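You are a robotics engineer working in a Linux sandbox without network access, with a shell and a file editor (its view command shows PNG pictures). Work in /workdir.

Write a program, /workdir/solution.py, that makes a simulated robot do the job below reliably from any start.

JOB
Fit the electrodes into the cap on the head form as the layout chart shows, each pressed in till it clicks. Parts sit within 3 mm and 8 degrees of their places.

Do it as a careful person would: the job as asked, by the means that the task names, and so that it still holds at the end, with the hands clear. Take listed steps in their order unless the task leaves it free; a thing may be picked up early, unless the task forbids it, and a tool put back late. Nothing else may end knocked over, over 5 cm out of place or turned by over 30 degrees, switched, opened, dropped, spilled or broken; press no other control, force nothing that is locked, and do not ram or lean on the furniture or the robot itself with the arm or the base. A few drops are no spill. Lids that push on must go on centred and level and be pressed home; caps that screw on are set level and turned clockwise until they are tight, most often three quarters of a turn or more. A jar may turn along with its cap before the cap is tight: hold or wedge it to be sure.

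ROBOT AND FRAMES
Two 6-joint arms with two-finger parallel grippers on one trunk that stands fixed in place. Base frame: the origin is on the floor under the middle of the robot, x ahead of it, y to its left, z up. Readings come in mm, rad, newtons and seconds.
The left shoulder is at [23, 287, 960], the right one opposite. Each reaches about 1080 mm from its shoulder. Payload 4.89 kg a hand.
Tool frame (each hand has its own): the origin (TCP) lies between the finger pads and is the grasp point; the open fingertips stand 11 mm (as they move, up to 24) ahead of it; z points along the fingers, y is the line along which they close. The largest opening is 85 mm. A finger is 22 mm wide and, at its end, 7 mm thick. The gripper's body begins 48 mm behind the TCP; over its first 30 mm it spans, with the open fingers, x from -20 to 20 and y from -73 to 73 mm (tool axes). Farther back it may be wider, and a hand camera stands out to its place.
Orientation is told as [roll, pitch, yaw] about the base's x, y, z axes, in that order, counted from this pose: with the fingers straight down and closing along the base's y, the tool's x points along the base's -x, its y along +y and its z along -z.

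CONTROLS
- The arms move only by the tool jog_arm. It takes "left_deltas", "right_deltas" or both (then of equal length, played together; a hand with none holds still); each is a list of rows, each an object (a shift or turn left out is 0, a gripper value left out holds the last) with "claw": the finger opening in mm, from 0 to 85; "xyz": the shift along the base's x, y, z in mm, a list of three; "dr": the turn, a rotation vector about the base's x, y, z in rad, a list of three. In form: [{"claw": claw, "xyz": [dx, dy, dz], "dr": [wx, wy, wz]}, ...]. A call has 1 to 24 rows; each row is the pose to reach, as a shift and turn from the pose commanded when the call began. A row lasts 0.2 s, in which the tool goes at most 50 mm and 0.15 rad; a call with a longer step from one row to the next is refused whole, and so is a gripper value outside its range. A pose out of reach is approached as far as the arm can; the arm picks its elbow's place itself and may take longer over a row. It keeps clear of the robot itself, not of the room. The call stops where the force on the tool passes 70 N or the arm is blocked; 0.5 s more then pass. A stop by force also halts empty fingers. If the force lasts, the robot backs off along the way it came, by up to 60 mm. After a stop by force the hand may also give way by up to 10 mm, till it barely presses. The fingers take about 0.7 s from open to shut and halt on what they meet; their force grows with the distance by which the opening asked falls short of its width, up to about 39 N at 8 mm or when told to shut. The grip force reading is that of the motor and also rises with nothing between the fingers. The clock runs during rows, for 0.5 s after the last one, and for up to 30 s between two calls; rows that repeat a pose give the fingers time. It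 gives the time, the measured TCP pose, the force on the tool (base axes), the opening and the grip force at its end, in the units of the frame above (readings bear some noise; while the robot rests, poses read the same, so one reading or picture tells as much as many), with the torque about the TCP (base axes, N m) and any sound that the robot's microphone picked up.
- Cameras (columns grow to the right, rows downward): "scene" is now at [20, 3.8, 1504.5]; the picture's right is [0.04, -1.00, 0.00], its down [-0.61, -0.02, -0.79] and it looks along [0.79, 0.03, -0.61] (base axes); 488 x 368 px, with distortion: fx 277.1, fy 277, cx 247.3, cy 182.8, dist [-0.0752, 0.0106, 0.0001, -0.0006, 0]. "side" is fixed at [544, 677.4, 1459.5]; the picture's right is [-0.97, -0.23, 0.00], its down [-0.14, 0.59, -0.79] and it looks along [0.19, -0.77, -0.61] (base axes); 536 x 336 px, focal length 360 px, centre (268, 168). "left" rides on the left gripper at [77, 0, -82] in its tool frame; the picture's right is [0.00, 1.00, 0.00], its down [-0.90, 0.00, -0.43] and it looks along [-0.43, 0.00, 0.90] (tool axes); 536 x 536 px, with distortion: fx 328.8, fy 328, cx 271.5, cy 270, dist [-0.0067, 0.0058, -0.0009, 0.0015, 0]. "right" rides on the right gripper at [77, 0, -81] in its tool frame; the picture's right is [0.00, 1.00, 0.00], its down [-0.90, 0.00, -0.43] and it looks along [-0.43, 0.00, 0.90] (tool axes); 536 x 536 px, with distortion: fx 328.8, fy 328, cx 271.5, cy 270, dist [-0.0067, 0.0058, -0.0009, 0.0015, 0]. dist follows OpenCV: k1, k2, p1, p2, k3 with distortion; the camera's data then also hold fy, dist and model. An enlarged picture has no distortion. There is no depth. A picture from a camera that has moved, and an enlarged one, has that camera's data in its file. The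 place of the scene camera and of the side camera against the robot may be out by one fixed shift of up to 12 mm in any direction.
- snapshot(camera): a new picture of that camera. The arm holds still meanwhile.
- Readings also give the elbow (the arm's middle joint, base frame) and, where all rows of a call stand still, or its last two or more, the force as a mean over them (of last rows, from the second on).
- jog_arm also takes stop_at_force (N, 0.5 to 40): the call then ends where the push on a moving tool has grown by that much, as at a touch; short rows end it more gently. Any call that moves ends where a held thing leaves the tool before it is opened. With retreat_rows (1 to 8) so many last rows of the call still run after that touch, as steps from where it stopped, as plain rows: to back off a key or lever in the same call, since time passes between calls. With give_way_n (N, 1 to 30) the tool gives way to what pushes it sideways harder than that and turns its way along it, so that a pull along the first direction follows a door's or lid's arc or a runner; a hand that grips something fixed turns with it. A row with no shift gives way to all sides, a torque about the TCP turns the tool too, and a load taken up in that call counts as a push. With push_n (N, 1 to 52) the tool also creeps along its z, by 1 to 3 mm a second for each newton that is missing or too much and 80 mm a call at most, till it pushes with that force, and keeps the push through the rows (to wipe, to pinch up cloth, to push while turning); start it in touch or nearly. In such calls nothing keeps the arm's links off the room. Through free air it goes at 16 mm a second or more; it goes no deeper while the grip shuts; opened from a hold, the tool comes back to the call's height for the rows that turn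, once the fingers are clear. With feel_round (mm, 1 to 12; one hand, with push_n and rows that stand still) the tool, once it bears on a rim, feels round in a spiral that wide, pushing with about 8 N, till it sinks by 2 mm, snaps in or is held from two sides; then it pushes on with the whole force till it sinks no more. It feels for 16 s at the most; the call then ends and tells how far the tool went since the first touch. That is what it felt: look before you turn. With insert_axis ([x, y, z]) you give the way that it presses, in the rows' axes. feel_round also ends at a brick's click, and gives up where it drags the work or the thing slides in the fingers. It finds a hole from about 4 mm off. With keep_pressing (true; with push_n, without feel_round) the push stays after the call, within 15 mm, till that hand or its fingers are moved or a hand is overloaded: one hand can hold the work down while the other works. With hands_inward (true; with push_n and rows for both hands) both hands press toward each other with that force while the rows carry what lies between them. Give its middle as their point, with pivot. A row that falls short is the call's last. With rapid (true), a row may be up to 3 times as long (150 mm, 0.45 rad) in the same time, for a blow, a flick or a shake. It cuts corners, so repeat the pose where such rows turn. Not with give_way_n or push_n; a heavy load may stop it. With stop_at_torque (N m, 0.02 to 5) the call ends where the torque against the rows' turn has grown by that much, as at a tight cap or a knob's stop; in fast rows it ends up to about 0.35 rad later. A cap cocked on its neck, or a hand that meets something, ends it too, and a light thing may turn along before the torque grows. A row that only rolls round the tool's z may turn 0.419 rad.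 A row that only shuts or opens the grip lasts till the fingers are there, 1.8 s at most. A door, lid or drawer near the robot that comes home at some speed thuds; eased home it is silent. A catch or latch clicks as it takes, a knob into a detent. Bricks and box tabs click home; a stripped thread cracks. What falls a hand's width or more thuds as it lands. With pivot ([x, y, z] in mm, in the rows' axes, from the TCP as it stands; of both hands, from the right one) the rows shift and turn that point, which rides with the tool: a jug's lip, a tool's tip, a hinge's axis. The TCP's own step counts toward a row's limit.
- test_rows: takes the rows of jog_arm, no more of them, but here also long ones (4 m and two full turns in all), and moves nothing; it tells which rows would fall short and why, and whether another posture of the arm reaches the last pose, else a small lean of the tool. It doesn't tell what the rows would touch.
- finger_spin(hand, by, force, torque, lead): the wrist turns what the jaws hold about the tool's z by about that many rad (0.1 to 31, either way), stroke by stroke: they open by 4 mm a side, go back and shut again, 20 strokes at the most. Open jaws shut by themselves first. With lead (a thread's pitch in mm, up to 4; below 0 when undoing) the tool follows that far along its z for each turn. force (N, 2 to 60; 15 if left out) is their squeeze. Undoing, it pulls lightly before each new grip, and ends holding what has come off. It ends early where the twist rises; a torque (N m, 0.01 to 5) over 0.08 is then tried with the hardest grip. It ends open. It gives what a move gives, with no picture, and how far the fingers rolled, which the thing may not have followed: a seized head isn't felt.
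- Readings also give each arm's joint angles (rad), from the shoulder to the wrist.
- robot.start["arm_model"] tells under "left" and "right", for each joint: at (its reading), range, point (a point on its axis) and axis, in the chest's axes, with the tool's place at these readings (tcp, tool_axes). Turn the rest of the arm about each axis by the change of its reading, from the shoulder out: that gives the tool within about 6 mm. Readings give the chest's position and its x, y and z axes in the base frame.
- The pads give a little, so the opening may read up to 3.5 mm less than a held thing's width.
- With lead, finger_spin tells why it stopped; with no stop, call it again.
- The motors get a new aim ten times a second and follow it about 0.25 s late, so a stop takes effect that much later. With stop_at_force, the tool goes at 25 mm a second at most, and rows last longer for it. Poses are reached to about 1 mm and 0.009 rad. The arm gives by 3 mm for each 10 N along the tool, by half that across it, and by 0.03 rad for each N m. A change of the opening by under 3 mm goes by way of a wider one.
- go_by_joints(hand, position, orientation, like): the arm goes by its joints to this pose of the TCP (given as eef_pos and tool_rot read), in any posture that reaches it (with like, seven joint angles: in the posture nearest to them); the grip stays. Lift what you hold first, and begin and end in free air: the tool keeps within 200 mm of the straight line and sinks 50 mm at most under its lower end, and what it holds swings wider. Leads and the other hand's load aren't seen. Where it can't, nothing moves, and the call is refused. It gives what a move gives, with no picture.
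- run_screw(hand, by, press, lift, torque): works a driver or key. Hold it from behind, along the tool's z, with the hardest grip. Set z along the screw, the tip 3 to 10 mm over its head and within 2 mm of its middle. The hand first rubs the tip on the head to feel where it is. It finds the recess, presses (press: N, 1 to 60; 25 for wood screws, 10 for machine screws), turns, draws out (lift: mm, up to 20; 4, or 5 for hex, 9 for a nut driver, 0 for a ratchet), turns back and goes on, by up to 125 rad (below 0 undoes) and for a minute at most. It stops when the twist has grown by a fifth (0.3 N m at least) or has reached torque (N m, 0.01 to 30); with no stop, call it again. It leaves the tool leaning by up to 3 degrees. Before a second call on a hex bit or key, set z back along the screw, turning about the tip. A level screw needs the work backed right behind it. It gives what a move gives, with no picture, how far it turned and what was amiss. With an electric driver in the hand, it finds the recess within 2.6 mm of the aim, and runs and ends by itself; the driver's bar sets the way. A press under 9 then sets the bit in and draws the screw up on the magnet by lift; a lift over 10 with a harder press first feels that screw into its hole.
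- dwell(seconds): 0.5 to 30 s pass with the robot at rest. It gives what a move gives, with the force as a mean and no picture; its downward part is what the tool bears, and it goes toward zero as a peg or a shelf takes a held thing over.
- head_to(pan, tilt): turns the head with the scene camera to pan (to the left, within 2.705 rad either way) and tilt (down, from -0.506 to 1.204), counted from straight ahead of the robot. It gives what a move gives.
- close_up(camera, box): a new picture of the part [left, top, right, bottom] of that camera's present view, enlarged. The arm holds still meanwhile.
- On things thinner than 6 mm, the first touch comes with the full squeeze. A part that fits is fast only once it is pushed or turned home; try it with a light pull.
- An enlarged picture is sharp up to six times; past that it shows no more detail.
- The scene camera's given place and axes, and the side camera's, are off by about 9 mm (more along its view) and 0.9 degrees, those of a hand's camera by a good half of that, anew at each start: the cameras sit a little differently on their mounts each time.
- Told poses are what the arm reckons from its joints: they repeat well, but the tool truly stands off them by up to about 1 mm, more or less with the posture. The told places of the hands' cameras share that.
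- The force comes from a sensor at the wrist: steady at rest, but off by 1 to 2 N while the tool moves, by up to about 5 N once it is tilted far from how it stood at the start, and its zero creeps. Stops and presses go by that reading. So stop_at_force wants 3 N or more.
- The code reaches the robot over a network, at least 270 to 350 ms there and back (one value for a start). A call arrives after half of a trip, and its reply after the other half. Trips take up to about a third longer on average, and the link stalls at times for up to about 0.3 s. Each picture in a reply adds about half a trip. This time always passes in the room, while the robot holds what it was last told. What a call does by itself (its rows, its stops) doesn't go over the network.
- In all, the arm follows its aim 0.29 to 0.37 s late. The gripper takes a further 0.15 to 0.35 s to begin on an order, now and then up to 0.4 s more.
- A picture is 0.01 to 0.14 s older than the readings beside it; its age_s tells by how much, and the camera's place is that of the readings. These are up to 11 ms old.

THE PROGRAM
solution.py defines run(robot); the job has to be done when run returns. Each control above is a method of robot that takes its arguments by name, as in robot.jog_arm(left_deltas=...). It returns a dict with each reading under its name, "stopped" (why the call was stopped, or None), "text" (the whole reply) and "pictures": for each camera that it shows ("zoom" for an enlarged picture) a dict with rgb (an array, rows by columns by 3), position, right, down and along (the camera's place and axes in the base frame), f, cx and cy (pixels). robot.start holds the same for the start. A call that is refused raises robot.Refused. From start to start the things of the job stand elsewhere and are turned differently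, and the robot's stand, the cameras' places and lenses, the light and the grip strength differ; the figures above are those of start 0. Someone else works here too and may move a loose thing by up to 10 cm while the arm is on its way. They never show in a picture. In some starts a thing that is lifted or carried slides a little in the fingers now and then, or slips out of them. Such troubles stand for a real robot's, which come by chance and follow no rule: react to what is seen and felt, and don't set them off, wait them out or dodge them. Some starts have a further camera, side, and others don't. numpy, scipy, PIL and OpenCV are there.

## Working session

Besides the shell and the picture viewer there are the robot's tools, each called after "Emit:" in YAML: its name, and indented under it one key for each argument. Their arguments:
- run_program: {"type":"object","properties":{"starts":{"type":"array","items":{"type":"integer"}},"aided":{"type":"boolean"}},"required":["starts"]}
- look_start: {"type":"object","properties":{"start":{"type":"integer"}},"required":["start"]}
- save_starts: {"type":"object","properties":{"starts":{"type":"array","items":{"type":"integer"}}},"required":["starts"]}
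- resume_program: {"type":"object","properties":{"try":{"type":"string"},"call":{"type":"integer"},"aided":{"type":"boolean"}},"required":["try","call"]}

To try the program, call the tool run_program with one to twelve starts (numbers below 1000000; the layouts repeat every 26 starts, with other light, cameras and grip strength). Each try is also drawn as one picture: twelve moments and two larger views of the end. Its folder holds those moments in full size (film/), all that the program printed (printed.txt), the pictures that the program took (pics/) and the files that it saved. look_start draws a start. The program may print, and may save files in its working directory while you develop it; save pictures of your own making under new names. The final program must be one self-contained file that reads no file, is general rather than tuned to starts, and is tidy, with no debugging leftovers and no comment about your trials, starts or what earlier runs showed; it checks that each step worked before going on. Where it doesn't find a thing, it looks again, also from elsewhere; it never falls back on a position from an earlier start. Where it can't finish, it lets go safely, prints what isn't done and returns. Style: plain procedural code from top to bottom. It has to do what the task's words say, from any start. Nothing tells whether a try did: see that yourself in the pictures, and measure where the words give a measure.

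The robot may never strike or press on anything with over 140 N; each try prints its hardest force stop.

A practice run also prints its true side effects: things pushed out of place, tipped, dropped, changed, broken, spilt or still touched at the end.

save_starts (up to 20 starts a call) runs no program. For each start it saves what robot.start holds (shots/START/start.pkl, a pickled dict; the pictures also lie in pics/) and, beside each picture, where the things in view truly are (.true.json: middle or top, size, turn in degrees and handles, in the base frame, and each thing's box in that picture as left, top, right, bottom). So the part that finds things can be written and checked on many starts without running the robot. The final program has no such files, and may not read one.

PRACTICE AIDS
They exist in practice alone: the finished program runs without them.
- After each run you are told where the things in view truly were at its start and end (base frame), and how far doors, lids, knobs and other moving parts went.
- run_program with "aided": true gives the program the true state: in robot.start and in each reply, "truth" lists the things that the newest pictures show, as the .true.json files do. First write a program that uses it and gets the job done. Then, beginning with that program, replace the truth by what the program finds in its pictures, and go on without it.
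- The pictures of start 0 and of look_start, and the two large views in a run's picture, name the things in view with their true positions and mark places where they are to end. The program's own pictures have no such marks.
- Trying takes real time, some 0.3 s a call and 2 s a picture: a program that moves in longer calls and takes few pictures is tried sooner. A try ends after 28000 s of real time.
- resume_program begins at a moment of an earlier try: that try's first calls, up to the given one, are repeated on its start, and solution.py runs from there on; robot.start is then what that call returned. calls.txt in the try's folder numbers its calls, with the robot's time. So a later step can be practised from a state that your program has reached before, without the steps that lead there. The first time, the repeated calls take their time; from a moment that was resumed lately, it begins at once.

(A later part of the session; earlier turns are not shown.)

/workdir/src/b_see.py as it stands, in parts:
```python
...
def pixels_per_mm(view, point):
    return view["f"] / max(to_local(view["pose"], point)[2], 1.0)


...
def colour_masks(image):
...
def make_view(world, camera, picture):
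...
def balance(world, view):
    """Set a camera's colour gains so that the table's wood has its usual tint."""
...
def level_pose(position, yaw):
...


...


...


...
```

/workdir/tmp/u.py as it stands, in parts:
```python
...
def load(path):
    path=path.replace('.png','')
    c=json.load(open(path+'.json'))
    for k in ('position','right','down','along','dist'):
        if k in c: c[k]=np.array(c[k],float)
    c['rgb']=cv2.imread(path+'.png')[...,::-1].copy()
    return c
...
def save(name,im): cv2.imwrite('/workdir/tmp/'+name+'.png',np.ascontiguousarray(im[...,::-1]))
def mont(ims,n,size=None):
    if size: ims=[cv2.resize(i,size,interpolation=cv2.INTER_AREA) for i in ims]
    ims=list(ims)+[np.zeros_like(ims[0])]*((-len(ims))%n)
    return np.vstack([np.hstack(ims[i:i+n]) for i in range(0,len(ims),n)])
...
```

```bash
    return np.array(position, float), turn(yaw * UP)


def yaw_of(pose):
    return np.arctan2(pose[1][1, 0], pose[1][0, 0])


def match_head(view, head, reach):
    """Draw the head form at a pose, and find the shift at which the drawing fits the picture."""
    ring = round_about(UP, 16)
    ball = np.vstack([ring * np.cos(angle) + UP * np.sin(angle) for angle in np.linspace(-1.4, 1.4, 11)])
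    shapes = [(FACE[0] + ball * FACE[1] * 0.92, 0.6), (CAP[0] + ball[80:] * CAP[1], 0.15)]
    eye = to_local(head, view["pose"][0])
    for site in np.argsort(-norm(HOLDERS - eye)):
        top, normal = HOLDERS[site], NORMALS[site]
        ring, facing = round_about(normal, 16), unit(eye - top) @ normal
        rim = top + RIM_RADIUS * ring
        if facing > -0.3:
            shapes.append((np.vstack([rim, rim - HOLDER_LENGTH * normal]), 0.5))
        if facing > 0:
            shapes += [(rim, 0.75), (top - CHAMFER * normal + BORE_RADIUS * ring, 0.2)]
    shapes = [(project(view, to_base(head, points)), shade) for points, shade in shapes]
    pixels = np.vstack([outline for outline, _ in shapes])
    size = np.array(view["grey"].shape[::-1])
    low = np.maximum(np.floor(pixels.min(0)), 0).astype(int)
    high = np.minimum(np.ceil(pixels.max(0)), size).astype(int)
    if (high - low).min() < 20:
        return -1.0, np.zeros(2)
    drawing = np.zeros((high - low)[::-1] * 2, np.float32)
    for outline, shade in shapes:
        corners = np.rint(((outline - low) * 2 + 0.5) * 16).astype(np.int32)
        cv2.fillConvexPoly(drawing, cv2.convexHull(corners), shade, cv2.LINE_8, 4)
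    mask = cv2.resize(np.float32(drawing > 0), None, fx=0.5, fy=0.5, interpolation=cv2.INTER_AREA) > 0.9
    drawing = cv2.resize(drawing, None, fx=0.5, fy=0.5, interpolation=cv2.INTER_AREA)
    pad = int(reach * pixels_per_mm(view, head[0])) + 1
    grey = np.pad(view["grey"], pad, mode="reflect")
    window = grey[low[1]:high[1] + 2 * pad, low[0]:high[0] + 2 * pad]
    scores = cv2.matchTemplate(window, drawing, cv2.TM_CCOEFF_NORMED, mask=np.float32(mask))
    _, score, _, best = cv2.minMaxLoc(np.nan_to_num(scores, posinf=-1, neginf=-1))
    return score, np.array(best, float) - pad


def search_head(view, guesses, reach):
    """Match each guessed pose, and give the (score, pose) that result, the best first."""
    results = []
    for head in guesses:
        score, offset = match_head(view, head, reach)
        results.append((score, (at_height(view, project(view, head[0]) + offset, head[0][2]), head[1])))
    return sorted(results, key=lambda result: -result[0])


def fit_holders(view, head, sites, reaches, may_turn=True):
    """Fit the head's pose to the edges of the holders' rims and bores; with the share that fits."""
    eye = to_local(head, view["pose"][0])
    points, outward, signs = [], [], []
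    for site in sites:
        top, normal = HOLDERS[site], NORMALS[site]
        if unit(eye - top) @ normal > 0.45:
            ring = round_about(normal, 32)
            far = ring[ring @ unit(eye - top) < 0.05]
            points += [top + RIM_RADIUS * far, top - CHAMFER * normal + BORE_RADIUS * ring]
            outward += [np.cross(normal, far), np.cross(normal, ring)]
            signs += [1] * len(far) + [-1] * len(ring)
    if not points:
        return head, 0.0
    points, tangents = np.vstack(points), np.vstack(outward) * np.array(signs)[:, None]
    grey, scale = cv2.GaussianBlur(view["grey"], (0, 0), 0.8), pixels_per_mm(view, head[0])

    def moved(change):
        return head[0] + change[:3], turn(change[3:] / 60 * may_turn) @ head[1]

    def misfit(change):
        return ((project(view, to_base(moved(change), points[good])) - edges[good]) * normals[good]).sum(1)

    change = np.zeros(6)
    for reach in reaches:
        pixels = project(view, to_base(moved(change), points))
        along = unit(project(view, to_base(moved(change), points + 0.1 * tangents)) - pixels)
        normals = np.c_[-along[:, 1], along[:, 0]]
        edges, strength = find_edges(grey, pixels, normals, max(reach * scale, 2.0))
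        good = strength > 0.25 * np.percentile(strength, 80)
        if good.sum() < 20:
            return head, 0.0
        change = least_squares(lambda x: np.r_[misfit(x), 0.1 * x], change, loss="cauchy", f_scale=0.5).x
    shown = sample(np.ones_like(grey), pixels) > 0
    return moved(change), (abs(misfit(change)) < max(0.2 * scale, 0.5)).sum() / max(shown.sum(), 1)


def faces_backward(view, head):
    """The holders are symmetrical, but their white labels are on the side of the face."""
    forward = unit(np.cross(NORMALS, LEFT))
    before, behind = (sample(view["grey"], project(view, to_base(head, HOLDERS - 10 * NORMALS + 15 * way)))
                      for way in (forward, -forward))
    return behind.mean() > 1.25 * before.mean()


def find_head(world):
    """Find the head form with the scene camera, turning it to either side if need be."""
    height = NOMINAL_TABLE + HEAD_HEIGHT
    for aim in (None, (0.0, 0.7), (0.6, 0.7), (-0.6, 0.7)):
        if aim:
            world["robot"].head_to(pan=aim[0], tilt=aim[1])
        guesses = [level_pose((x, y, height), np.arctan2(y, x) + yaw) for x in range(500, 1200, 160)
                   for y in range(-560, 561, 160) for yaw in (-0.9, -0.45, 0, 0.45, 0.9)]
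        matches, tried = search_head(look(world, "scene"), guesses, 90), []
        for _, (place, _) in matches:
            if len(tried) == 4 or any(norm(place - other) < 120 for other in tried):
                continue
            tried.append(place)
            view = look(world, "scene", place - 70 * UP, 160)
            facing = np.arctan2(place[1], place[0])
            guesses = [level_pose(place, facing + yaw) for yaw in np.arange(-1.4, 1.41, 0.07)]
            score, head = search_head(view, guesses, 50)[0]
            note("scene head", score, head[0], yaw_of(head))
            if score > 0.55:
                world["head"] = head
                return True
    return False


def calibrate(world, hand):
    """Look at the cap from several sides, and solve for the camera's mount and the head's pose."""
    postures, costs, lines = viewpoints(world, hand, world["head"][0] - 15 * UP, (200, 260, 340), 0.6)
    if not len(postures) or not take_turn(world, hand):
        return False
    rotations = from_postures(hand, postures)[1]
    traits = np.c_[2 * rotations[:, :, 2], rotations[:, :, 0]]
    costs = 0.1 * costs + norm(lines) / 400
    novelty = 2.0 + unit(lines) @ -UP - abs(postures[:, 5])
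    seen = []
    for _ in range(9):
        index = np.argmax(novelty - costs)
        difference = norm(traits - traits[index])
        novelty = np.minimum(novelty, difference) if seen else difference
        costs[difference < 0.2] += 2
        if not travel(world, hand, postures[index]):
            continue
        if not seen:
            look(world, hand)
        view = look(world, hand, world["head"][0] - 15 * UP, 100)
        yaws = np.arange(-0.12, 0.13, 0.03) if not seen else [0]
        guesses = [level_pose(world["head"][0], yaw_of(world["head"]) + yaw) for yaw in yaws]
        score, head = search_head(view, guesses, 40)[0]
        head, share = fit_holders(view, head, range(len(SITES)), (3, 2, 1.5, 1, 0.6))
        note("calib", hand, score, share, head[0], yaw_of(head))
        if share < 0.5:
            continue
        if not seen:
            world["head"] = level_pose(head[0], yaw_of(head))
        seen.append((view["told"], to_local(view["pose"], to_base(head, HOLDERS))))
        if len(seen) == 6:
            break
    if len(seen) < 4:
        return False

    def misfit(values):
        holders = to_base(level_pose(values[6:9], values[9]), HOLDERS)
        errors = [to_base(mounted(told, values[:6]), points) - holders for told, points in seen]
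        return np.r_[np.ravel(errors), values[:6] * [0.1, 0.1, 0.1, 30, 30, 30]]

    result = least_squares(misfit, np.r_[np.zeros(6), world["head"][0], yaw_of(world["head"])], x_scale="jac")
    note("mount", hand, result.x[:3], result.x[3:6] * 100, result.x[6:], np.sqrt(np.mean(result.fun ** 2)))
    if np.sqrt(np.mean(result.fun ** 2)) > 1.0:
        return False
    world["mount"][hand] = result.x[:6]
    world["head"] = world["head_for"][hand] = level_pose(result.x[6:9], result.x[9])
    world["table"] = result.x[8] - HEAD_HEIGHT
    return True


# ---------------------------------------------------------------- the chart

def chart_axes(yaws):
    return turn(np.multiply.outer(yaws, UP)) @ turn((CHART_LEAN - np.pi / 2) * LEFT)


def find_chart(world, view):
    """The chart's pose that puts its discs on coloured patches and the gaps between them on paper."""
    coloured = np.any([view["masks"][colour] for colour in COLOURS], 0)
    coloured = cv2.morphologyEx(coloured.astype(np.uint8), cv2.MORPH_CLOSE, np.ones((3, 3)))
    spots = (DISCS[:, None] + 14 * round_about(UP, 6)).reshape(-1, 3)
    gaps = np.array([(row, col, 0) for row in np.arange(-2.5, 3) for col in np.arange(-2.5, 3)])
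    gaps = gaps * np.r_[CHART_PITCH, 0]
    not_paper = coloured | view["masks"]["wood"]
    axes = chart_axes(yaw_of(world["head"]) + np.arange(-0.9, 0.91, 0.05))
    patches = [pixel for _, pixel, area in blobs(view) if area > 0.15 * (40 * view["f"] / 1300) ** 2]
    best = (0.0, None)
    for pixel in patches:
        for disc in DISCS:
            anchor = at_height(view, pixel, world["table"] + CHART_HEIGHT + disc[0] * np.cos(CHART_LEAN))
            if norm(anchor - world["head"][0]) < 650:
                origins = anchor - axes @ disc
                on, off = (project(view, origins[:, None] + points @ axes.transpose(0, 2, 1))
                           for points in (spots, gaps))
                scores = sample(coloured, on).sum(1) / 6 - sample(not_paper, off).sum(1)
                if scores.max() > best[0]:
                    best = scores.max(), (origins[scores.argmax()], axes[scores.argmax()])
    return best
E
cat > src/dbg.py <<'E'


# ---- development only
import pickle, time, traceback
LOG, NOTES = [], []
def note(*a):
    f=lambda x: np.array2string(np.asarray(x),precision=2,suppress_small=True,separator=',') if isinstance(x,(np.ndarray,float,np.floating)) else str(x)
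    NOTES.append('%d '%len(LOG)+' '.join(f(x) for x in a))
class Recorder:
    def __init__(s,r): s.r=r; s.start=r.start; s.Refused=r.Refused; s.world=None
    def __getattr__(s,name):
        def f(**kw):
            r=getattr(s.r,name)(**kw)
            e={k:v for k,v in r.items() if k!='pictures'}; e['call']=name; e['args']=kw
            e['pics']={c:{**p,'rgb':None} for c,p in r.get('pictures',{}).items()}
            if s.world: e['world']=pickle.dumps({k:v for k,v in s.world.items() if k not in('robot','reading','wide','free','room')})
            LOG.append(e)
            if r.get('stopped') or r.get('heard') or 'out of reach' in r['text']: note('   >>',name,r.get('stopped'),r.get('heard'),[l for l in r['text'].split('\n') if 'out of reach' in l])
            return r
        return f
_run,_new=run,new_world
def new_world(robot):
    robot.world=_new(robot); return robot.world
def run(robot):
    rec=Recorder(robot); t=time.time(); c=time.process_time()
    try: _run(rec)
    except Exception:
        note(traceback.format_exc()); raise
    finally:
        note('real',time.time()-t,'cpu',time.process_time()-c)
        pickle.dump(LOG,open('log.pkl','wb')); open('notes.txt','w').write('\n'.join(NOTES)+'\n')
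        if rec.world: pickle.dump({k:v for k,v in rec.world.items() if k not in('robot','wide')},open('world.pkl','wb'))
E
cat > src/c_test1.py <<'E'


def new_world(robot):
    cameras = ("scene", *SIDE)
    return {"robot": robot, "reading": robot.start, "sounds": [],
            "pose": {hand: read_pose(robot.start, hand) for hand in SIDE},
            "opening": dict.fromkeys(SIDE, 85.0), "held": dict.fromkeys(SIDE),
            "mount": {camera: np.zeros(6) for camera in cameras},
            "gain": {camera: np.ones(3, np.float32) for camera in cameras}, "wide": {},
            "table": NOMINAL_TABLE, "head": None, "head_for": {}, "chart": None,
            "free": np.zeros(MAP_SHAPE, bool), "room": np.zeros(MAP_SHAPE),
            "layout": {}, "fitted": set(), "loose": []}

def run(robot):
    world = new_world(robot)
    for hand in SIDE: note(park(world, hand))
    if not find_head(world): return
    view = look(world, "scene", to_base(world["head"], np.array([200, 80, -90])), 330)
    score, world["chart"] = find_chart(world, view)
    note("chart", score, world["chart"][0], yaw_of(world["chart"]))
    for hand in SIDE:
        note(calibrate(world, hand))
        for y in (0, 200):
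            note(go_and_see(world, hand, to_base(world["head"], np.array([-160 + 1.1 * y, y * SIDE[hand], -220])), (330, 400)))
            view = look(world, hand)
            score, chart = find_chart(world, view)
            if chart: note("chart", score, chart[0], yaw_of(chart))
    park(world, "right")
E
cat > tmp/build.sh <<'E'
cd /workdir; cat src/a_model.py src/b_see.py "$@" src/dbg.py > solution.py; python3 -c "import ast;ast.parse(open('solution.py').read())"
E
sh tmp/build.sh src/c_test1.py; cat > tmp/t1.py <<'E'
import sys; sys.path.insert(0,'tmp'); sys.path.insert(0,'.')
from u import *
import solution as S, time
np.set_printoptions(precision=2,suppress=True)
print(S.CAMERA_AXES)
class R: pass
for s in range(0,26,1):
    r=R(); r.start=pickle.load(open(f'shots/{s}/start.pkl','rb')); w=S._new(r)
    if s<2:
      for h in S.SIDE:
        q=S.to_postures(h,*w['pose'][h]); p,Rr,l=S.from_postures(h,q); print(q,p-w['pose'][h][0],abs(Rr-w['pose'][h][1]).max(),l[0,4],r.start[h+'_elbow'])
    v=S.make_view(w,'scene',r.start['pictures']['scene']); v['grey']=v['image'].mean(2)
    t=time.time()
    g=[S.level_pose((x, y, 953), np.arctan2(y, x) + yaw) for x in range(500, 1200, 160) for y in range(-560, 561, 160) for yaw in (-0.9, -0.45, 0, 0.45, 0.9)]
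    m=S.search_head(v,g,90); o=[]
    for sc,h in m:
        if all(S.norm(h[0]-x[1])>120 for x in o): o.append((sc,h[0],S.yaw_of(h)))
    print(s,round(time.time()-t,1),[(round(a,2),b[:2].round().tolist(),round(float(c),1)) for a,b,c in o[:3]])
E
python3 tmp/t1.py
```

```text
[[ 0.   -0.9  -0.43]
 [ 1.    0.    0.  ]
 [ 0.   -0.43  0.9 ]]
[[ -0.27 436.71 409.6   -0.    -0.     0.27]] [[0. 0. 0.]] 2.220446049250313e-16 [ 172.58  388.57 1380.23] [101.1, 401.0, 1382.9]
[[ -0.08 409.84 431.6    0.     0.     0.08]] [[0. 0. 0.]] 3.3306690738754696e-16 [ 149.6  -427.27 1385.9 ] [77.9, -414.0, 1385.0]
0 1.2 [(0.72, [819.0, -34.0], -0.1), (0.56, [761.0, 704.0], 0.3), (0.55, [872.0, -633.0], -0.6)]
[[ -0.09 403.71 416.2   -0.    -0.     0.09]] [[0. 0. 0.]] 2.220446049250313e-16 [ 143.45  412.46 1383.25] [70.9, 412.0, 1385.0]
[[  0.24 424.54 450.9   -0.    -0.    -0.25]] [[ 0. -0.  0.]] 4.440892098500626e-16 [ 162.19 -394.55 1388.68] [91.1, -405.0, 1383.8]
1 1.2 [(0.67, [760.0, -95.0], -0.1), (0.67, [1319.0, -443.0], -0.8), (0.65, [1213.0, 554.0], 0.5)]
2 1.0 [(0.71, [782.0, -85.0], -0.1), (0.61, [1281.0, 375.0], 0.3), (0.56, [826.0, -658.0], -0.6)]
3 1.0 [(0.68, [764.0, -80.0], -0.1), (0.63, [1340.0, 491.0], 0.8), (0.56, [663.0, 631.0], -0.2)]
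4 1.0 [(0.67, [642.0, -28.0], -0.6), (0.65, [1197.0, 536.0], 0.5), (0.64, [1183.0, -316.0], -0.3)]
5 1.1 [(0.7, [840.0, -46.0], -0.1), (0.6, [1365.0, 585.0], 0.5), (0.57, [844.0, -643.0], -0.6)]
6 1.0 [(0.66, [1176.0, 293.0], -0.2), (0.64, [772.0, -274.0], -0.3), (0.59, [566.0, 561.0], 0.7)]
7 1.1 [(0.7, [753.0, -99.0], -0.5), (0.65, [1353.0, -714.0], -0.5), (0.63, [1228.0, 369.0], -0.6)]
8 1.0 [(0.68, [738.0, 253.0], -0.1), (0.66, [1046.0, -197.0], -0.2), (0.61, [1392.0, 560.0], 1.4)]
9 1.0 [(0.74, [797.0, -94.0], -0.1), (0.69, [1388.0, -538.0], -1.4), (0.57, [690.0, 589.0], -0.3)]
10 1.0 [(0.71, [770.0, -95.0], -0.5), (0.66, [1229.0, -537.0], -0.5), (0.65, [1165.0, 439.0], 0.3)]
11 0.9 [(0.69, [732.0, -80.0], -0.1), (0.68, [1154.0, -660.0], -0.5), (0.58, [1022.0, 370.0], 0.8)]
12 1.0 [(0.69, [1365.0, -401.0], 0.6), (0.67, [693.0, -80.0], -0.5), (0.66, [1090.0, 506.0], 0.0)]
13 1.1 [(0.69, [579.0, 36.0], -0.7), (0.69, [988.0, 514.0], 0.5), (0.63, [1004.0, 647.0], 0.1)]
14 1.1 [(0.69, [782.0, -75.0], -0.1), (0.57, [685.0, 669.0], -0.2), (0.55, [814.0, -639.0], -0.6)]
15 1.1 [(0.75, [822.0, -181.0], -0.7), (0.64, [1093.0, 255.0], -0.2), (0.62, [1202.0, -606.0], -0.5)]
16 1.2 [(0.72, [811.0, -15.0], -0.1), (0.63, [1220.0, -349.0], 0.1), (0.57, [838.0, -588.0], -0.5)]
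17 1.0 [(0.65, [843.0, 293.0], 0.7), (0.59, [1062.0, -164.0], 0.2), (0.52, [1038.0, 61.0], 0.5)]
18 1.1 [(0.7, [769.0, -92.0], -0.5), (0.64, [1170.0, 480.0], 0.3), (0.51, [1143.0, 338.0], -0.2)]
19 1.1 [(0.72, [752.0, -91.0], -0.1), (0.62, [1159.0, -698.0], -0.5), (0.56, [1376.0, 537.0], 1.4)]
20 1.0 [(0.66, [763.0, -196.0], -0.3), (0.63, [1132.0, 192.0], -0.2), (0.57, [673.0, 529.0], 0.1)]
21 1.0 [(0.68, [841.0, -241.0], -0.2), (0.6, [865.0, 446.0], 0.4), (0.58, [742.0, 515.0], 0.1)]
22 1.1 [(0.68, [792.0, -90.0], -0.1), (0.66, [1389.0, 607.0], 0.5), (0.62, [626.0, -589.0], 0.1)]
23 1.1 [(0.73, [728.0, -84.0], -0.1), (0.66, [1139.0, -579.0], -0.5), (0.57, [766.0, -625.0], -0.6)]
24 0.9 [(0.74, [818.0, -31.0], -0.1), (0.65, [1246.0, 561.0], 0.5), (0.65, [1230.0, -454.0], -0.3)]
25 1.1 [(0.87, [741.0, 500.0], 1.0), (0.65, [705.0, -221.0], -0.3), (0.65, [1247.0, -711.0], -0.5)]
```

Emit:
run_program:
  starts: [4,17,8]

```text
start 4: the program crashed; ended at 9 s after 5 calls; force stops 0; side effects: none; picture: runs/007_start4/film.png
truly, at the start (base frame, mm): cap electrode middle [735.0, 240.0, 734.0], turned 69.0 degrees; cap electrode middle [395.0, 29.0, 734.0], turned -27.0 degrees; cap electrode middle [586.0, -145.0, 734.0], turned 76.0 degrees; cap electrode middle [470.0, -22.0, 734.0], turned -3.0 degrees; cap electrode middle [594.0, 71.0, 734.0], turned -29.0 degrees; cap electrode middle [543.0, -68.0, 734.0], turned -90.0 degrees; cap electrode middle [616.0, 115.0, 734.0], turned 107.0 degrees; cap electrode middle [538.0, 27.0, 734.0], turned 121.0 degrees; cap electrode middle [502.0, 51.0, 734.0], turned -141.0 degrees; cap electrode middle [606.0, 233.0, 734.0], turned 55.0 degrees; cap electrode middle [817.0, 189.0, 734.0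], turned -39.0 degrees
truly, at the end (base frame, mm): cap electrode middle [735.0, 240.0, 734.0], turned 69.0 degrees; cap electrode middle [395.0, 29.0, 734.0], turned -27.0 degrees; cap electrode middle [586.0, -145.0, 734.0], turned 76.0 degrees; cap electrode middle [470.0, -22.0, 734.0], turned -3.0 degrees; cap electrode middle [594.0, 71.0, 734.0], turned -29.0 degrees; cap electrode middle [543.0, -68.0, 734.0], turned -90.0 degrees; cap electrode middle [616.0, 115.0, 734.0], turned 107.0 degrees; cap electrode middle [538.0, 27.0, 734.0], turned 121.0 degrees; cap electrode middle [502.0, 51.0, 734.0], turned -141.0 degrees; cap electrode middle [606.0, 233.0, 734.0], turned 55.0 degrees; cap electrode middle [817.0, 189.0, 734.0], turned -39.0 degrees
Traceback (most recent call last):
  File "solution.py", line 756, in run
    try: _run(rec)
         ~~~~^^^^^
  File "solution.py", line 722, in run
    note("chart", score, world["chart"][0], yaw_of(world["chart"]))
                         ~~~~~~~~~~~~~~^^^
TypeError: 'NoneType' object is not subscriptable

start 17: the program ran to its end; ended at 143 s after 57 calls; force stops 0; side effects: none; picture: runs/007_start17/film.png
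truly, at the start (base frame, mm): cap electrode middle [531.0, 401.0, 734.0], turned -66.0 degrees; cap electrode middle [1029.0, 192.0, 734.0], turned 99.0 degrees; cap electrode middle [741.0, 362.0, 734.0], turned -108.0 degrees; cap electrode middle [820.0, 50.0, 734.0], turned 150.0 degrees; cap electrode middle [952.0, 346.0, 734.0], turned -84.0 degrees; cap electrode middle [945.0, 223.0, 734.0], turned -63.0 degrees; cap electrode middle [805.0, 139.0, 734.0], turned -114.0 degrees; cap electrode middle [760.0, 448.0, 734.0], turned 152.0 degrees; cap electrode middle [569.0, 254.0, 734.0], turned -6.0 degrees; cap electrode middle [853.0, 385.0, 734.0], turned 5.0 degrees; cap electrode middle [616.0, 462.0, 734.0], turned 19.0 degrees
truly, at the end (base frame, mm): cap electrode middle [531.0, 401.0, 734.0], turned -66.0 degrees; cap electrode middle [1029.0, 192.0, 734.0], turned 99.0 degrees; cap electrode middle [741.0, 362.0, 734.0], turned -108.0 degrees; cap electrode middle [820.0, 50.0, 734.0], turned 150.0 degrees; cap electrode middle [952.0, 346.0, 734.0], turned -84.0 degrees; cap electrode middle [945.0, 223.0, 734.0], turned -63.0 degrees; cap electrode middle [805.0, 139.0, 734.0], turned -114.0 degrees; cap electrode middle [760.0, 448.0, 734.0], turned 152.0 degrees; cap electrode middle [569.0, 254.0, 734.0], turned -6.0 degrees; cap electrode middle [853.0, 385.0, 734.0], turned 5.0 degrees; cap electrode middle [616.0, 462.0, 734.0], turned 19.0 degrees
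truly, parts that move: white mailer right inner wall turns from 90 (shut) to 0 (open) degrees: 0 at the start, 0 to 0 on the way, 0 at the end; white mailer right lid wing turns from 90 (shut) to 0 (open) degrees: 0 at the start, 0 to 0 on the way, 0 at the end; white mailer right back ear turns from 90 (shut) to 0 (open) degrees: 0 at the start, 0 to 0 on the way, 0 at the end; white mailer right wall top turns from 90 (shut) to 0 (open) degrees: 0 at the start, 0 to 0 on the way, 0 at the end; white mailer right outer wall turns from 90 (shut) to 0 (open) degrees: -0 at the start, -0 to -0 on the way, -0 at the end; electrode box catch turns from 0 (shut) to 90 (open) degrees: 0 at the start, 0 to 0 on the way, 0 at the end

start 8: the program ran to its end; ended at 136 s after 56 calls; force stops 0; side effects: none; picture: runs/007_start8/film.png
truly, at the start (base frame, mm): cap electrode middle [647.0, 193.0, 734.0], turned 178.0 degrees; cap electrode middle [620.0, 308.0, 734.0], turned 109.0 degrees; cap electrode middle [825.0, 411.0, 734.0], turned -31.0 degrees; cap electrode middle [572.0, 258.0, 734.0], turned -17.0 degrees; cap electrode middle [659.0, 19.0, 734.0], turned 46.0 degrees; cap electrode middle [850.0, 182.0, 734.0], turned -170.0 degrees; cap electrode middle [714.0, 162.0, 734.0], turned -71.0 degrees; cap electrode middle [535.0, 513.0, 734.0], turned -126.0 degrees; cap electrode middle [522.0, 446.0, 734.0], turned 179.0 degrees; cap electrode middle [766.0, 381.0, 734.0], turned -98.0 degrees; cap electrode middle [630.0, 385.0, 734.0], turned -180.0 degrees
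truly, at the end (base frame, mm): cap electrode middle [647.0, 193.0, 734.0], turned 178.0 degrees; cap electrode middle [620.0, 308.0, 734.0], turned 109.0 degrees; cap electrode middle [825.0, 411.0, 734.0], turned -31.0 degrees; cap electrode middle [572.0, 258.0, 734.0], turned -17.0 degrees; cap electrode middle [659.0, 19.0, 734.0], turned 46.0 degrees; cap electrode middle [850.0, 182.0, 734.0], turned -170.0 degrees; cap electrode middle [714.0, 162.0, 734.0], turned -71.0 degrees; cap electrode middle [535.0, 513.0, 734.0], turned -126.0 degrees; cap electrode middle [522.0, 446.0, 734.0], turned 179.0 degrees; cap electrode middle [766.0, 381.0, 734.0], turned -98.0 degrees; cap electrode middle [630.0, 385.0, 734.0], turned -180.0 degrees
truly, parts that move: white mailer right inner wall turns from 90 (shut) to 0 (open) degrees: 0 at the start, 0 to 0 on the way, 0 at the end; white mailer right wall top turns from 90 (shut) to 0 (open) degrees: 0 at the start, 0 to 0 on the way, 0 at the end; white mailer right back ear turns from 90 (shut) to 0 (open) degrees: 0 at the start, 0 to 0 on the way, 0 at the end; white mailer right outer wall turns from 90 (shut) to 0 (open) degrees: -0 at the start, -0 to -0 on the way, -0 at the end; white mailer right lid wing turns from 90 (shut) to 0 (open) degrees: 0 at the start, 0 to 0 on the way, 0 at the end; white mailer right front ear turns from 90 (shut) to 0 (open) degrees: -0 at the start, -0 to -0 on the way, -0 at the end; electrode box catch turns from 0 (shut) to 90 (open) degrees: 0 at the start, 0 to 0 on the way, 0 at the end; electrode box lid turns from 0 (shut) to 105 (open) degrees: -0 at the start, -0 to -0 on the way, -0 at the end
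```

```bash
cd /workdir; for d in $(ls -d runs/* | tail -3); do echo $d; cat $d/notes.txt; done
```

```text
runs/007_start17
1 True
2 True
4 scene head 0.61 [844.41,292.99,953.4 ] 0.75
5 chart 10.98 [841.22,690.41,860.5 ] 0.7
8 calib left 0.43 0.23 [846.17,304.21,949.95] 0.76
12 calib left 0.56 0.85 [818.45,286.02,952.49] 0.79
15 calib left 0.57 0.89 [813.93,275.48,952.77] 0.79
17 calib left 0.61 0.87 [816.54,277.1 ,957.34] 0.78
20 calib left 0.78 0.94 [814.96,282.  ,956.97] 0.78
24 calib left 0.62 0.88 [814.6 ,283.22,956.04] 0.78
26 calib left 0.61 0.93 [820.74,282.29,956.76] 0.78
26 mount left [ 2.9 ,-4.24, 3.48] [-0.44, 0.14, 0.07] [817.42,280.24,952.09,  0.78] 0.11
26 True
27 True
28 chart 1. [819.78,654.09,859.19] 0.28
29 True
30 chart 8.15 [811.8 ,667.89,859.19] 0.68
34 calib right 0.74 0.89 [821.51,278.15,952.47] 0.79
37 calib right 0.72 0.93 [815.31,282.5 ,949.45] 0.79
41 calib right 0.74 0.97 [814.39,278.52,949.45] 0.79
44 calib right 0.68 0.9 [815.41,283.95,952.75] 0.79
47 calib right 0.76 0.92 [813.74,279.08,949.4 ] 0.79
51 calib right 0.76 0.92 [813.68,281.83,950.55] 0.79
51 mount right [ 2.35,-1.21,-1.35] [ 0.84,-0.14, 0.4 ] [816.95,280.33,951.84,  0.78] 0.13
51 True
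52 True
54 True
55 chart 0.5 [1087.19, -19.68, 858.94] 0.28
57 real 125.06 cpu 5.64
runs/007_start4
1 True
2 True
4 scene head 0.6 [1028.71, 558.32, 953.4 ] 0.01
5 Traceback (most recent call last):
  File "solution.py", line 756, in run
    try: _run(rec)
         ~~~~^^^^^
  File "solution.py", line 722, in run
    note("chart", score, world["chart"][0], yaw_of(world["chart"]))
                         ~~~~~~~~~~~~~~^^^
TypeError: 'NoneType' object is not subscriptable

5 real 9.05 cpu 1.78
runs/007_start8
1 True
2 True
4 scene head 0.66 [744.11,253.83,953.4 ] -0.02
5 chart 10.82 [975.  ,479.96,860.5 ] 0.13
8 calib left 0.39 0.24 [759.27,270.78,952.07] 0.01
12 calib left 0.64 0.87 [725.56,270.87,956.9 ] 0.
15 calib left 0.76 0.87 [724.5 ,270.59,957.42] 0.
17 calib left 0.73 0.9 [729.65,267.64,951.57] 0.
20 calib left 0.59 0.95 [720.61,273.89,951.94] 0.
22 calib left 0.81 0.9 [722.62,272.06,956.38] 0.
25 calib left 0.73 0.86 [727.23,272.01,956.81] 0.
25 mount left [0.01,2.48,4.14] [-0.46, 0.02,-0.28] [725.08,270.76,951.89,  0.  ] 0.2
25 True
26 True
28 True
29 chart 1.14 [948.26,493.76,858.99] 0.05
35 calib right 0.58 0.95 [730.72,277.63,949.36] -0.
37    >> jog_arm None None ['right hand out of reach, approached as far as the arm can: row 10 (row 10: the arm would meet the other arm; short by 37.0 mm and 0.0 rad)']
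41 calib right 0.76 0.96 [724.84,271.84,943.59] 0.
43 calib right 0.55 0.96 [728.2 ,265.08,945.57] -0.
46 calib right 0.75 0.95 [720.35,274.12,945.95] 0.
48 calib right 0.78 0.93 [726.79,275.91,944.94] 0.
51 calib right 0.75 0.94 [728.57,269.64,944.36] 0.
51 mount right [-1.5 ,-2.  ,-7.79] [ 0.66, 0.17,-0.16] [725.45,270.69,951.92,  0.  ] 0.2
51 True
52 True
53 chart 1.94 [712.84,-62.47,859.02] 0.05
54 True
55 chart 2.29 [ 827.04,-161.5 , 859.02] -0.35
56 real 119.02 cpu 5.83
```

```bash
cd /workdir; cat >> tmp/u.py <<'E'
def runlog(d):
    L=pickle.load(open(d+'/log.pkl','rb'))
    fs=sorted(f for f in glob.glob(d+'/pics/*.png') if not os.path.basename(f).startswith('000_'))
    fs.sort(key=lambda f:int(os.path.basename(f).split('_')[0]))
    P=[(i+1,e,p) for i,e in enumerate(L) for p in e['pics'].values()]
    assert len(P)==len(fs),(len(P),len(fs))
    for (i,e,p),f in zip(P,fs): p['file']=f
    return L,{i:(e,p) for i,e,p in P}
def pic(P,i):
    e,p=P[i]; p=dict(p); p['rgb']=cv2.imread(p['file'])[...,::-1].copy(); return p
def view(S,P,i,w=None):
    e,_=P[i]; w=w or pickle.loads(e['world']); c=e['args']['camera']
    v=S.make_view(w,c,pic(P,i))
    if e['call']=='snapshot': S.balance(w,v)
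    v['grey']=v['image'].mean(2); v['masks']=S.colour_masks(v['image']); return w,v
def u8(v): return np.clip(v['image']*255,0,255).astype(np.uint8)
def lab(im,t):
    im=np.ascontiguousarray(im); cv2.putText(im,str(t),(5,28),0,.9,(255,255,0),2); return im
E
python3 -c "
import sys; sys.path.insert(0,'tmp')
from u import *
ims=[]
for d,ids in (('007_start4',(3,4)),('007_start17',(3,4,5,7,8,28,30,53,55)),('007_start8',(7,8,27,29))):
    L,P=runlog('runs/'+d); print(list(P))
    ims+=[lab(pic(P,i)['rgb'],i) for i in ids if i in P]
save('a',mont(ims,5,(380,340)))
"
```

```text
[3, 4, 5]
[3, 4, 5, 7, 8, 11, 12, 15, 17, 20, 24, 26, 28, 30, 33, 34, 37, 41, 44, 47, 51, 53, 55]
[3, 4, 5, 7, 8, 11, 12, 15, 17, 20, 22, 25, 27, 29, 34, 35, 41, 43, 46, 48, 51, 53, 55]
```

View /workdir/tmp/a.png

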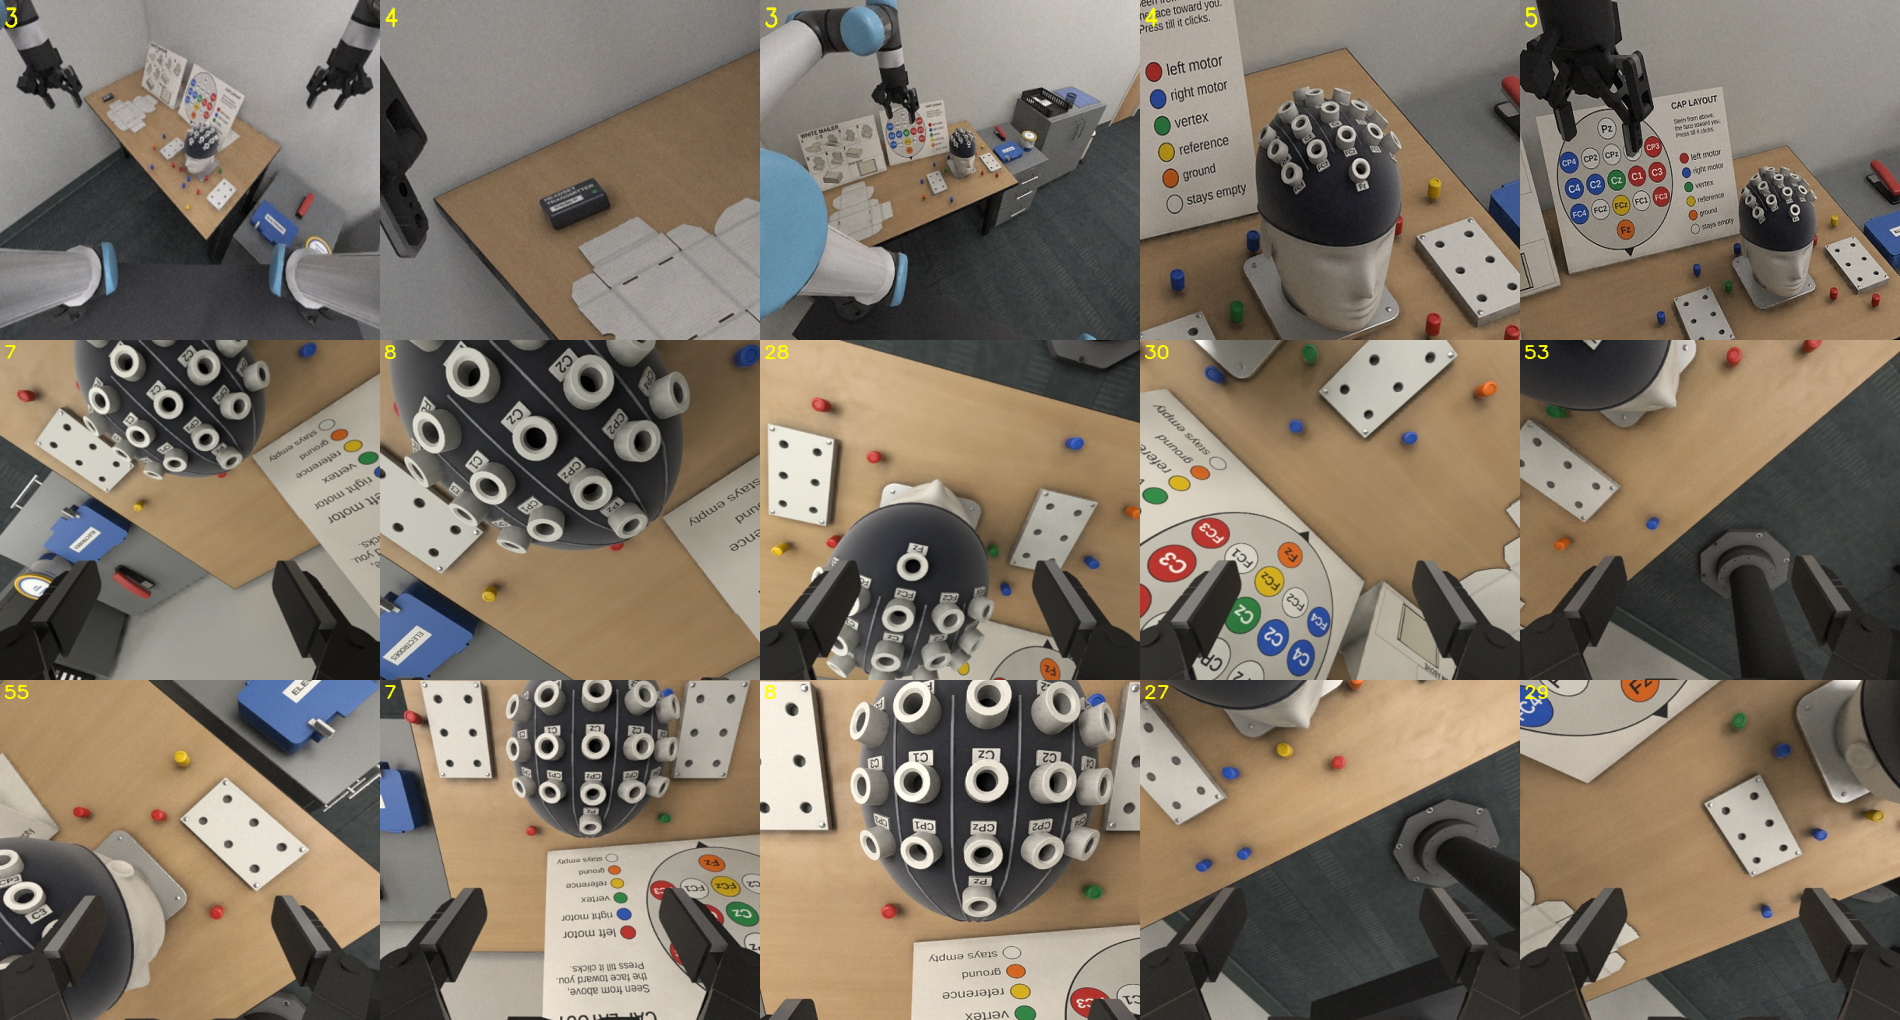

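```bash
cd /workdir; python3 - <<'E'
s=open('src/b_see.py').read()
old=s[s.index("    drawing = cv2.resize(drawing, None, fx=0.5, fy=0.5, interpolation=cv2.INTER_AREA)\n"):s.index("    scores = cv2.matchTemplate")]
new='''    drawing = cv2.resize(np.where(drawing > 0, drawing, np.float32(0.45)), None, fx=0.5, fy=0.5,
                         interpolation=cv2.INTER_AREA)
    scale = pixels_per_mm(view, head[0])
    pad = int(reach * scale) + 1
    window = np.pad(view["grey"], pad, mode="edge")[low[1]:high[1] + 2 * pad, low[0]:high[0] + 2 * pad]
    window, drawing = (cv2.GaussianBlur(image, (0, 0), max(1.2 * scale, 0.7))
                       - cv2.GaussianBlur(image, (0, 0), 12 * scale) for image in (window, drawing))
    window += np.random.default_rng(0).normal(0, 0.01, window.shape).astype(np.float32)
'''
s=s.replace(old,new)
s=s.replace("    if (high - low).min() < 20:","    if (high - low).min() < 0.6 * np.ptp(pixels, axis=0).min():")
open('src/b_see.py','w').write(s)
E
sh tmp/build.sh src/c_test1.py; sed -i 's/if s<2:/if 0:/' tmp/t1.py; python3 tmp/t1.py | tail -26
cat > tmp/t2.py <<'E'
import sys; sys.path.insert(0,'tmp'); sys.path.insert(0,'.')
from u import *
import solution as S, time
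np.set_printoptions(precision=2,suppress=True)
for d,place in (('007_start4',(1028,558,953.4)),('007_start17',(844,293,953.4)),('007_start8',(744,254,953.4))):
    L,P=runlog('runs/'+d); w,v=view(S,P,4)
    r=S.search_head(v,[S.level_pose(place,np.arctan2(place[1],place[0])+y) for y in np.arange(-1.4, 1.41, 0.07)],50)
    print(d,[(round(a,2),round(float(S.yaw_of(b)),2)) for a,b in r[:6]], S.fit_holders(v,r[0][1],range(17),(3,2,1.5))[1], S.faces_backward(v,r[0][1]))
    for i in P:
        if i>5 and P[i][0]['call']=='close_up':
            w,v=view(S,P,i); t=time.time()
            sc,h=S.search_head(v,[S.level_pose(w['head'][0],S.yaw_of(w['head'])+y) for y in np.arange(-0.12, 0.13, 0.04)],40)[0]
            h,sh=S.fit_holders(v,h,range(17),(3,2,1.5,1,.6)); print((i,round(sc,2),round(float(sh),2),bool(S.faces_backward(v,h)),bool(S.faces_backward(v,(h[0],h[1]@np.diag([-1,-1,1]))))),end='')
    print()
E
python3 tmp/t2.py
```

```text
0 1.1 [(0.6, [856.0, -35.0], -0.1), (0.33, [1084.0, 359.0], -0.1), (0.3, [1099.0, 151.0], -0.4)]
1 1.2 [(0.59, [790.0, -96.0], -0.1), (0.34, [1321.0, -424.0], 0.6), (0.31, [1140.0, 400.0], 0.8)]
2 1.0 [(0.6, [808.0, -88.0], -0.1), (0.3, [1279.0, 358.0], -0.6), (0.3, [620.0, -369.0], -1.4)]
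3 1.0 [(0.59, [792.0, -83.0], -0.1), (0.31, [1007.0, 480.0], 0.5), (0.3, [469.0, 415.0], 1.6)]
4 1.1 [(0.48, [642.0, -24.0], -0.6), (0.32, [1158.0, -356.0], 0.1), (0.31, [1027.0, 611.0], 0.5)]
5 1.2 [(0.56, [840.0, -46.0], -0.1), (0.31, [839.0, 307.0], 0.4), (0.3, [1075.0, -597.0], -0.5)]
6 1.0 [(0.54, [805.0, -272.0], 0.1), (0.39, [1166.0, 296.0], -0.2), (0.34, [625.0, -516.0], -0.2)]
7 1.2 [(0.45, [777.0, -109.0], -0.6), (0.28, [1238.0, 371.0], -0.6), (0.27, [1353.0, -710.0], -0.5)]
8 1.0 [(0.57, [744.0, 255.0], -0.1), (0.34, [1029.0, 6.0], 0.1), (0.33, [1034.0, -189.0], -0.7)]
9 1.0 [(0.6, [796.0, -98.0], -0.1), (0.38, [1388.0, -538.0], -1.4), (0.33, [1029.0, -444.0], -0.5)]
10 1.1 [(0.5, [777.0, -96.0], -0.5), (0.31, [387.0, -115.0], 0.7), (0.31, [1225.0, -522.0], -0.3)]
11 1.0 [(0.59, [739.0, -80.0], -0.1), (0.32, [729.0, 285.0], 0.3), (0.31, [1155.0, -654.0], -0.5)]
12 1.1 [(0.5, [716.0, -88.0], -0.6), (0.34, [1118.0, 391.0], 0.3), (0.34, [1271.0, -493.0], -0.3)]
13 1.2 [(0.66, [579.0, 36.0], -0.7), (0.32, [988.0, 514.0], 0.5), (0.3, [904.0, 269.0], 0.7)]
14 1.1 [(0.54, [812.0, -75.0], -0.1), (0.3, [481.0, 439.0], 1.6), (0.29, [817.0, 581.0], 1.4)]
15 1.1 [(0.63, [822.0, -178.0], -0.7), (0.35, [1093.0, 255.0], -0.2), (0.29, [403.0, -149.0], 0.7)]
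16 1.1 [(0.59, [844.0, -18.0], -0.1), (0.33, [590.0, -625.0], -0.8), (0.29, [1178.0, -408.0], 0.1)]
17 1.0 [(0.62, [843.0, 293.0], 0.7), (0.34, [896.0, 50.0], 0.1), (0.29, [537.0, 634.0], 0.8)]
18 1.1 [(0.46, [774.0, -96.0], -0.5), (0.34, [1341.0, -544.0], -0.5), (0.32, [1183.0, 210.0], 0.7)]
19 1.1 [(0.56, [780.0, -97.0], -0.1), (0.32, [538.0, -651.0], 0.1), (0.29, [1026.0, 503.0], 0.5)]
20 1.0 [(0.45, [763.0, -196.0], -0.3), (0.39, [1132.0, 192.0], -0.2), (0.32, [609.0, -440.0], -0.1)]
21 1.0 [(0.5, [870.0, -246.0], -0.3), (0.34, [879.0, 434.0], 1.3), (0.32, [673.0, -491.0], -0.3)]
22 1.1 [(0.53, [825.0, -94.0], -0.1), (0.35, [1389.0, 607.0], 0.5), (0.3, [1295.0, 364.0], 0.3)]
23 1.1 [(0.6, [733.0, -84.0], -0.1), (0.3, [1083.0, 356.0], 1.3), (0.3, [579.0, -359.0], -0.1)]
24 0.9 [(0.67, [818.0, -36.0], -0.1), (0.32, [815.0, 570.0], 1.4), (0.32, [1178.0, 404.0], 0.8)]
25 1.0 [(0.44, [733.0, -219.0], 0.1), (0.33, [561.0, -470.0], -1.6), (0.31, [1006.0, 42.0], 0.1)]
007_start4 [(0.16, -0.76), (0.16, -0.83), (0.16, -0.9), (0.16, 1.48), (0.15, 1.55), (0.15, 1.41)] 0.21683673469387754 False

007_start17 [(0.59, 0.82), (0.59, 0.75), (0.43, 0.68), (0.41, 0.89), (0.4, -0.72), (0.38, -0.79)] 0.8948717948717949 False
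(8, 0.48, 0.25, False, True)(12, 0.61, 0.85, False, True)(15, 0.63, 0.89, False, True)(17, 0.7, 0.87, False, False)(20, 0.83, 0.94, False, True)(24, 0.7, 0.88, False, True)(26, 0.73, 0.93, False, True)(34, 0.78, 0.89, False, False)(37, 0.77, 0.9, False, True)(41, 0.82, 0.97, False, True)(44, 0.75, 0.9, False, False)(47, 0.82, 0.92, False, True)(51, 0.81, 0.92, False, False)
007_start8 [(0.59, -0.02), (0.55, 0.05), (0.43, -0.09), (0.38, 1.52), (0.37, 1.59), (0.36, 0.12)] 0.9514066496163683 False
(8, 0.52, 0.95, False, True)(12, 0.7, 0.87, False, False)(15, 0.8, 0.87, False, True)(17, 0.79, 0.9, False, True)(20, 0.67, 0.95, False, True)(22, 0.86, 0.9, False, True)(25, 0.78, 0.86, False, True)(35, 0.69, 0.95, False, False)(41, 0.84, 0.96, False, True)(43, 0.7, 0.96, False, True)(46, 0.84, 0.95, False, True)(48, 0.82, 0.93, False, False)(51, 0.79, 0.94, False, False)
```

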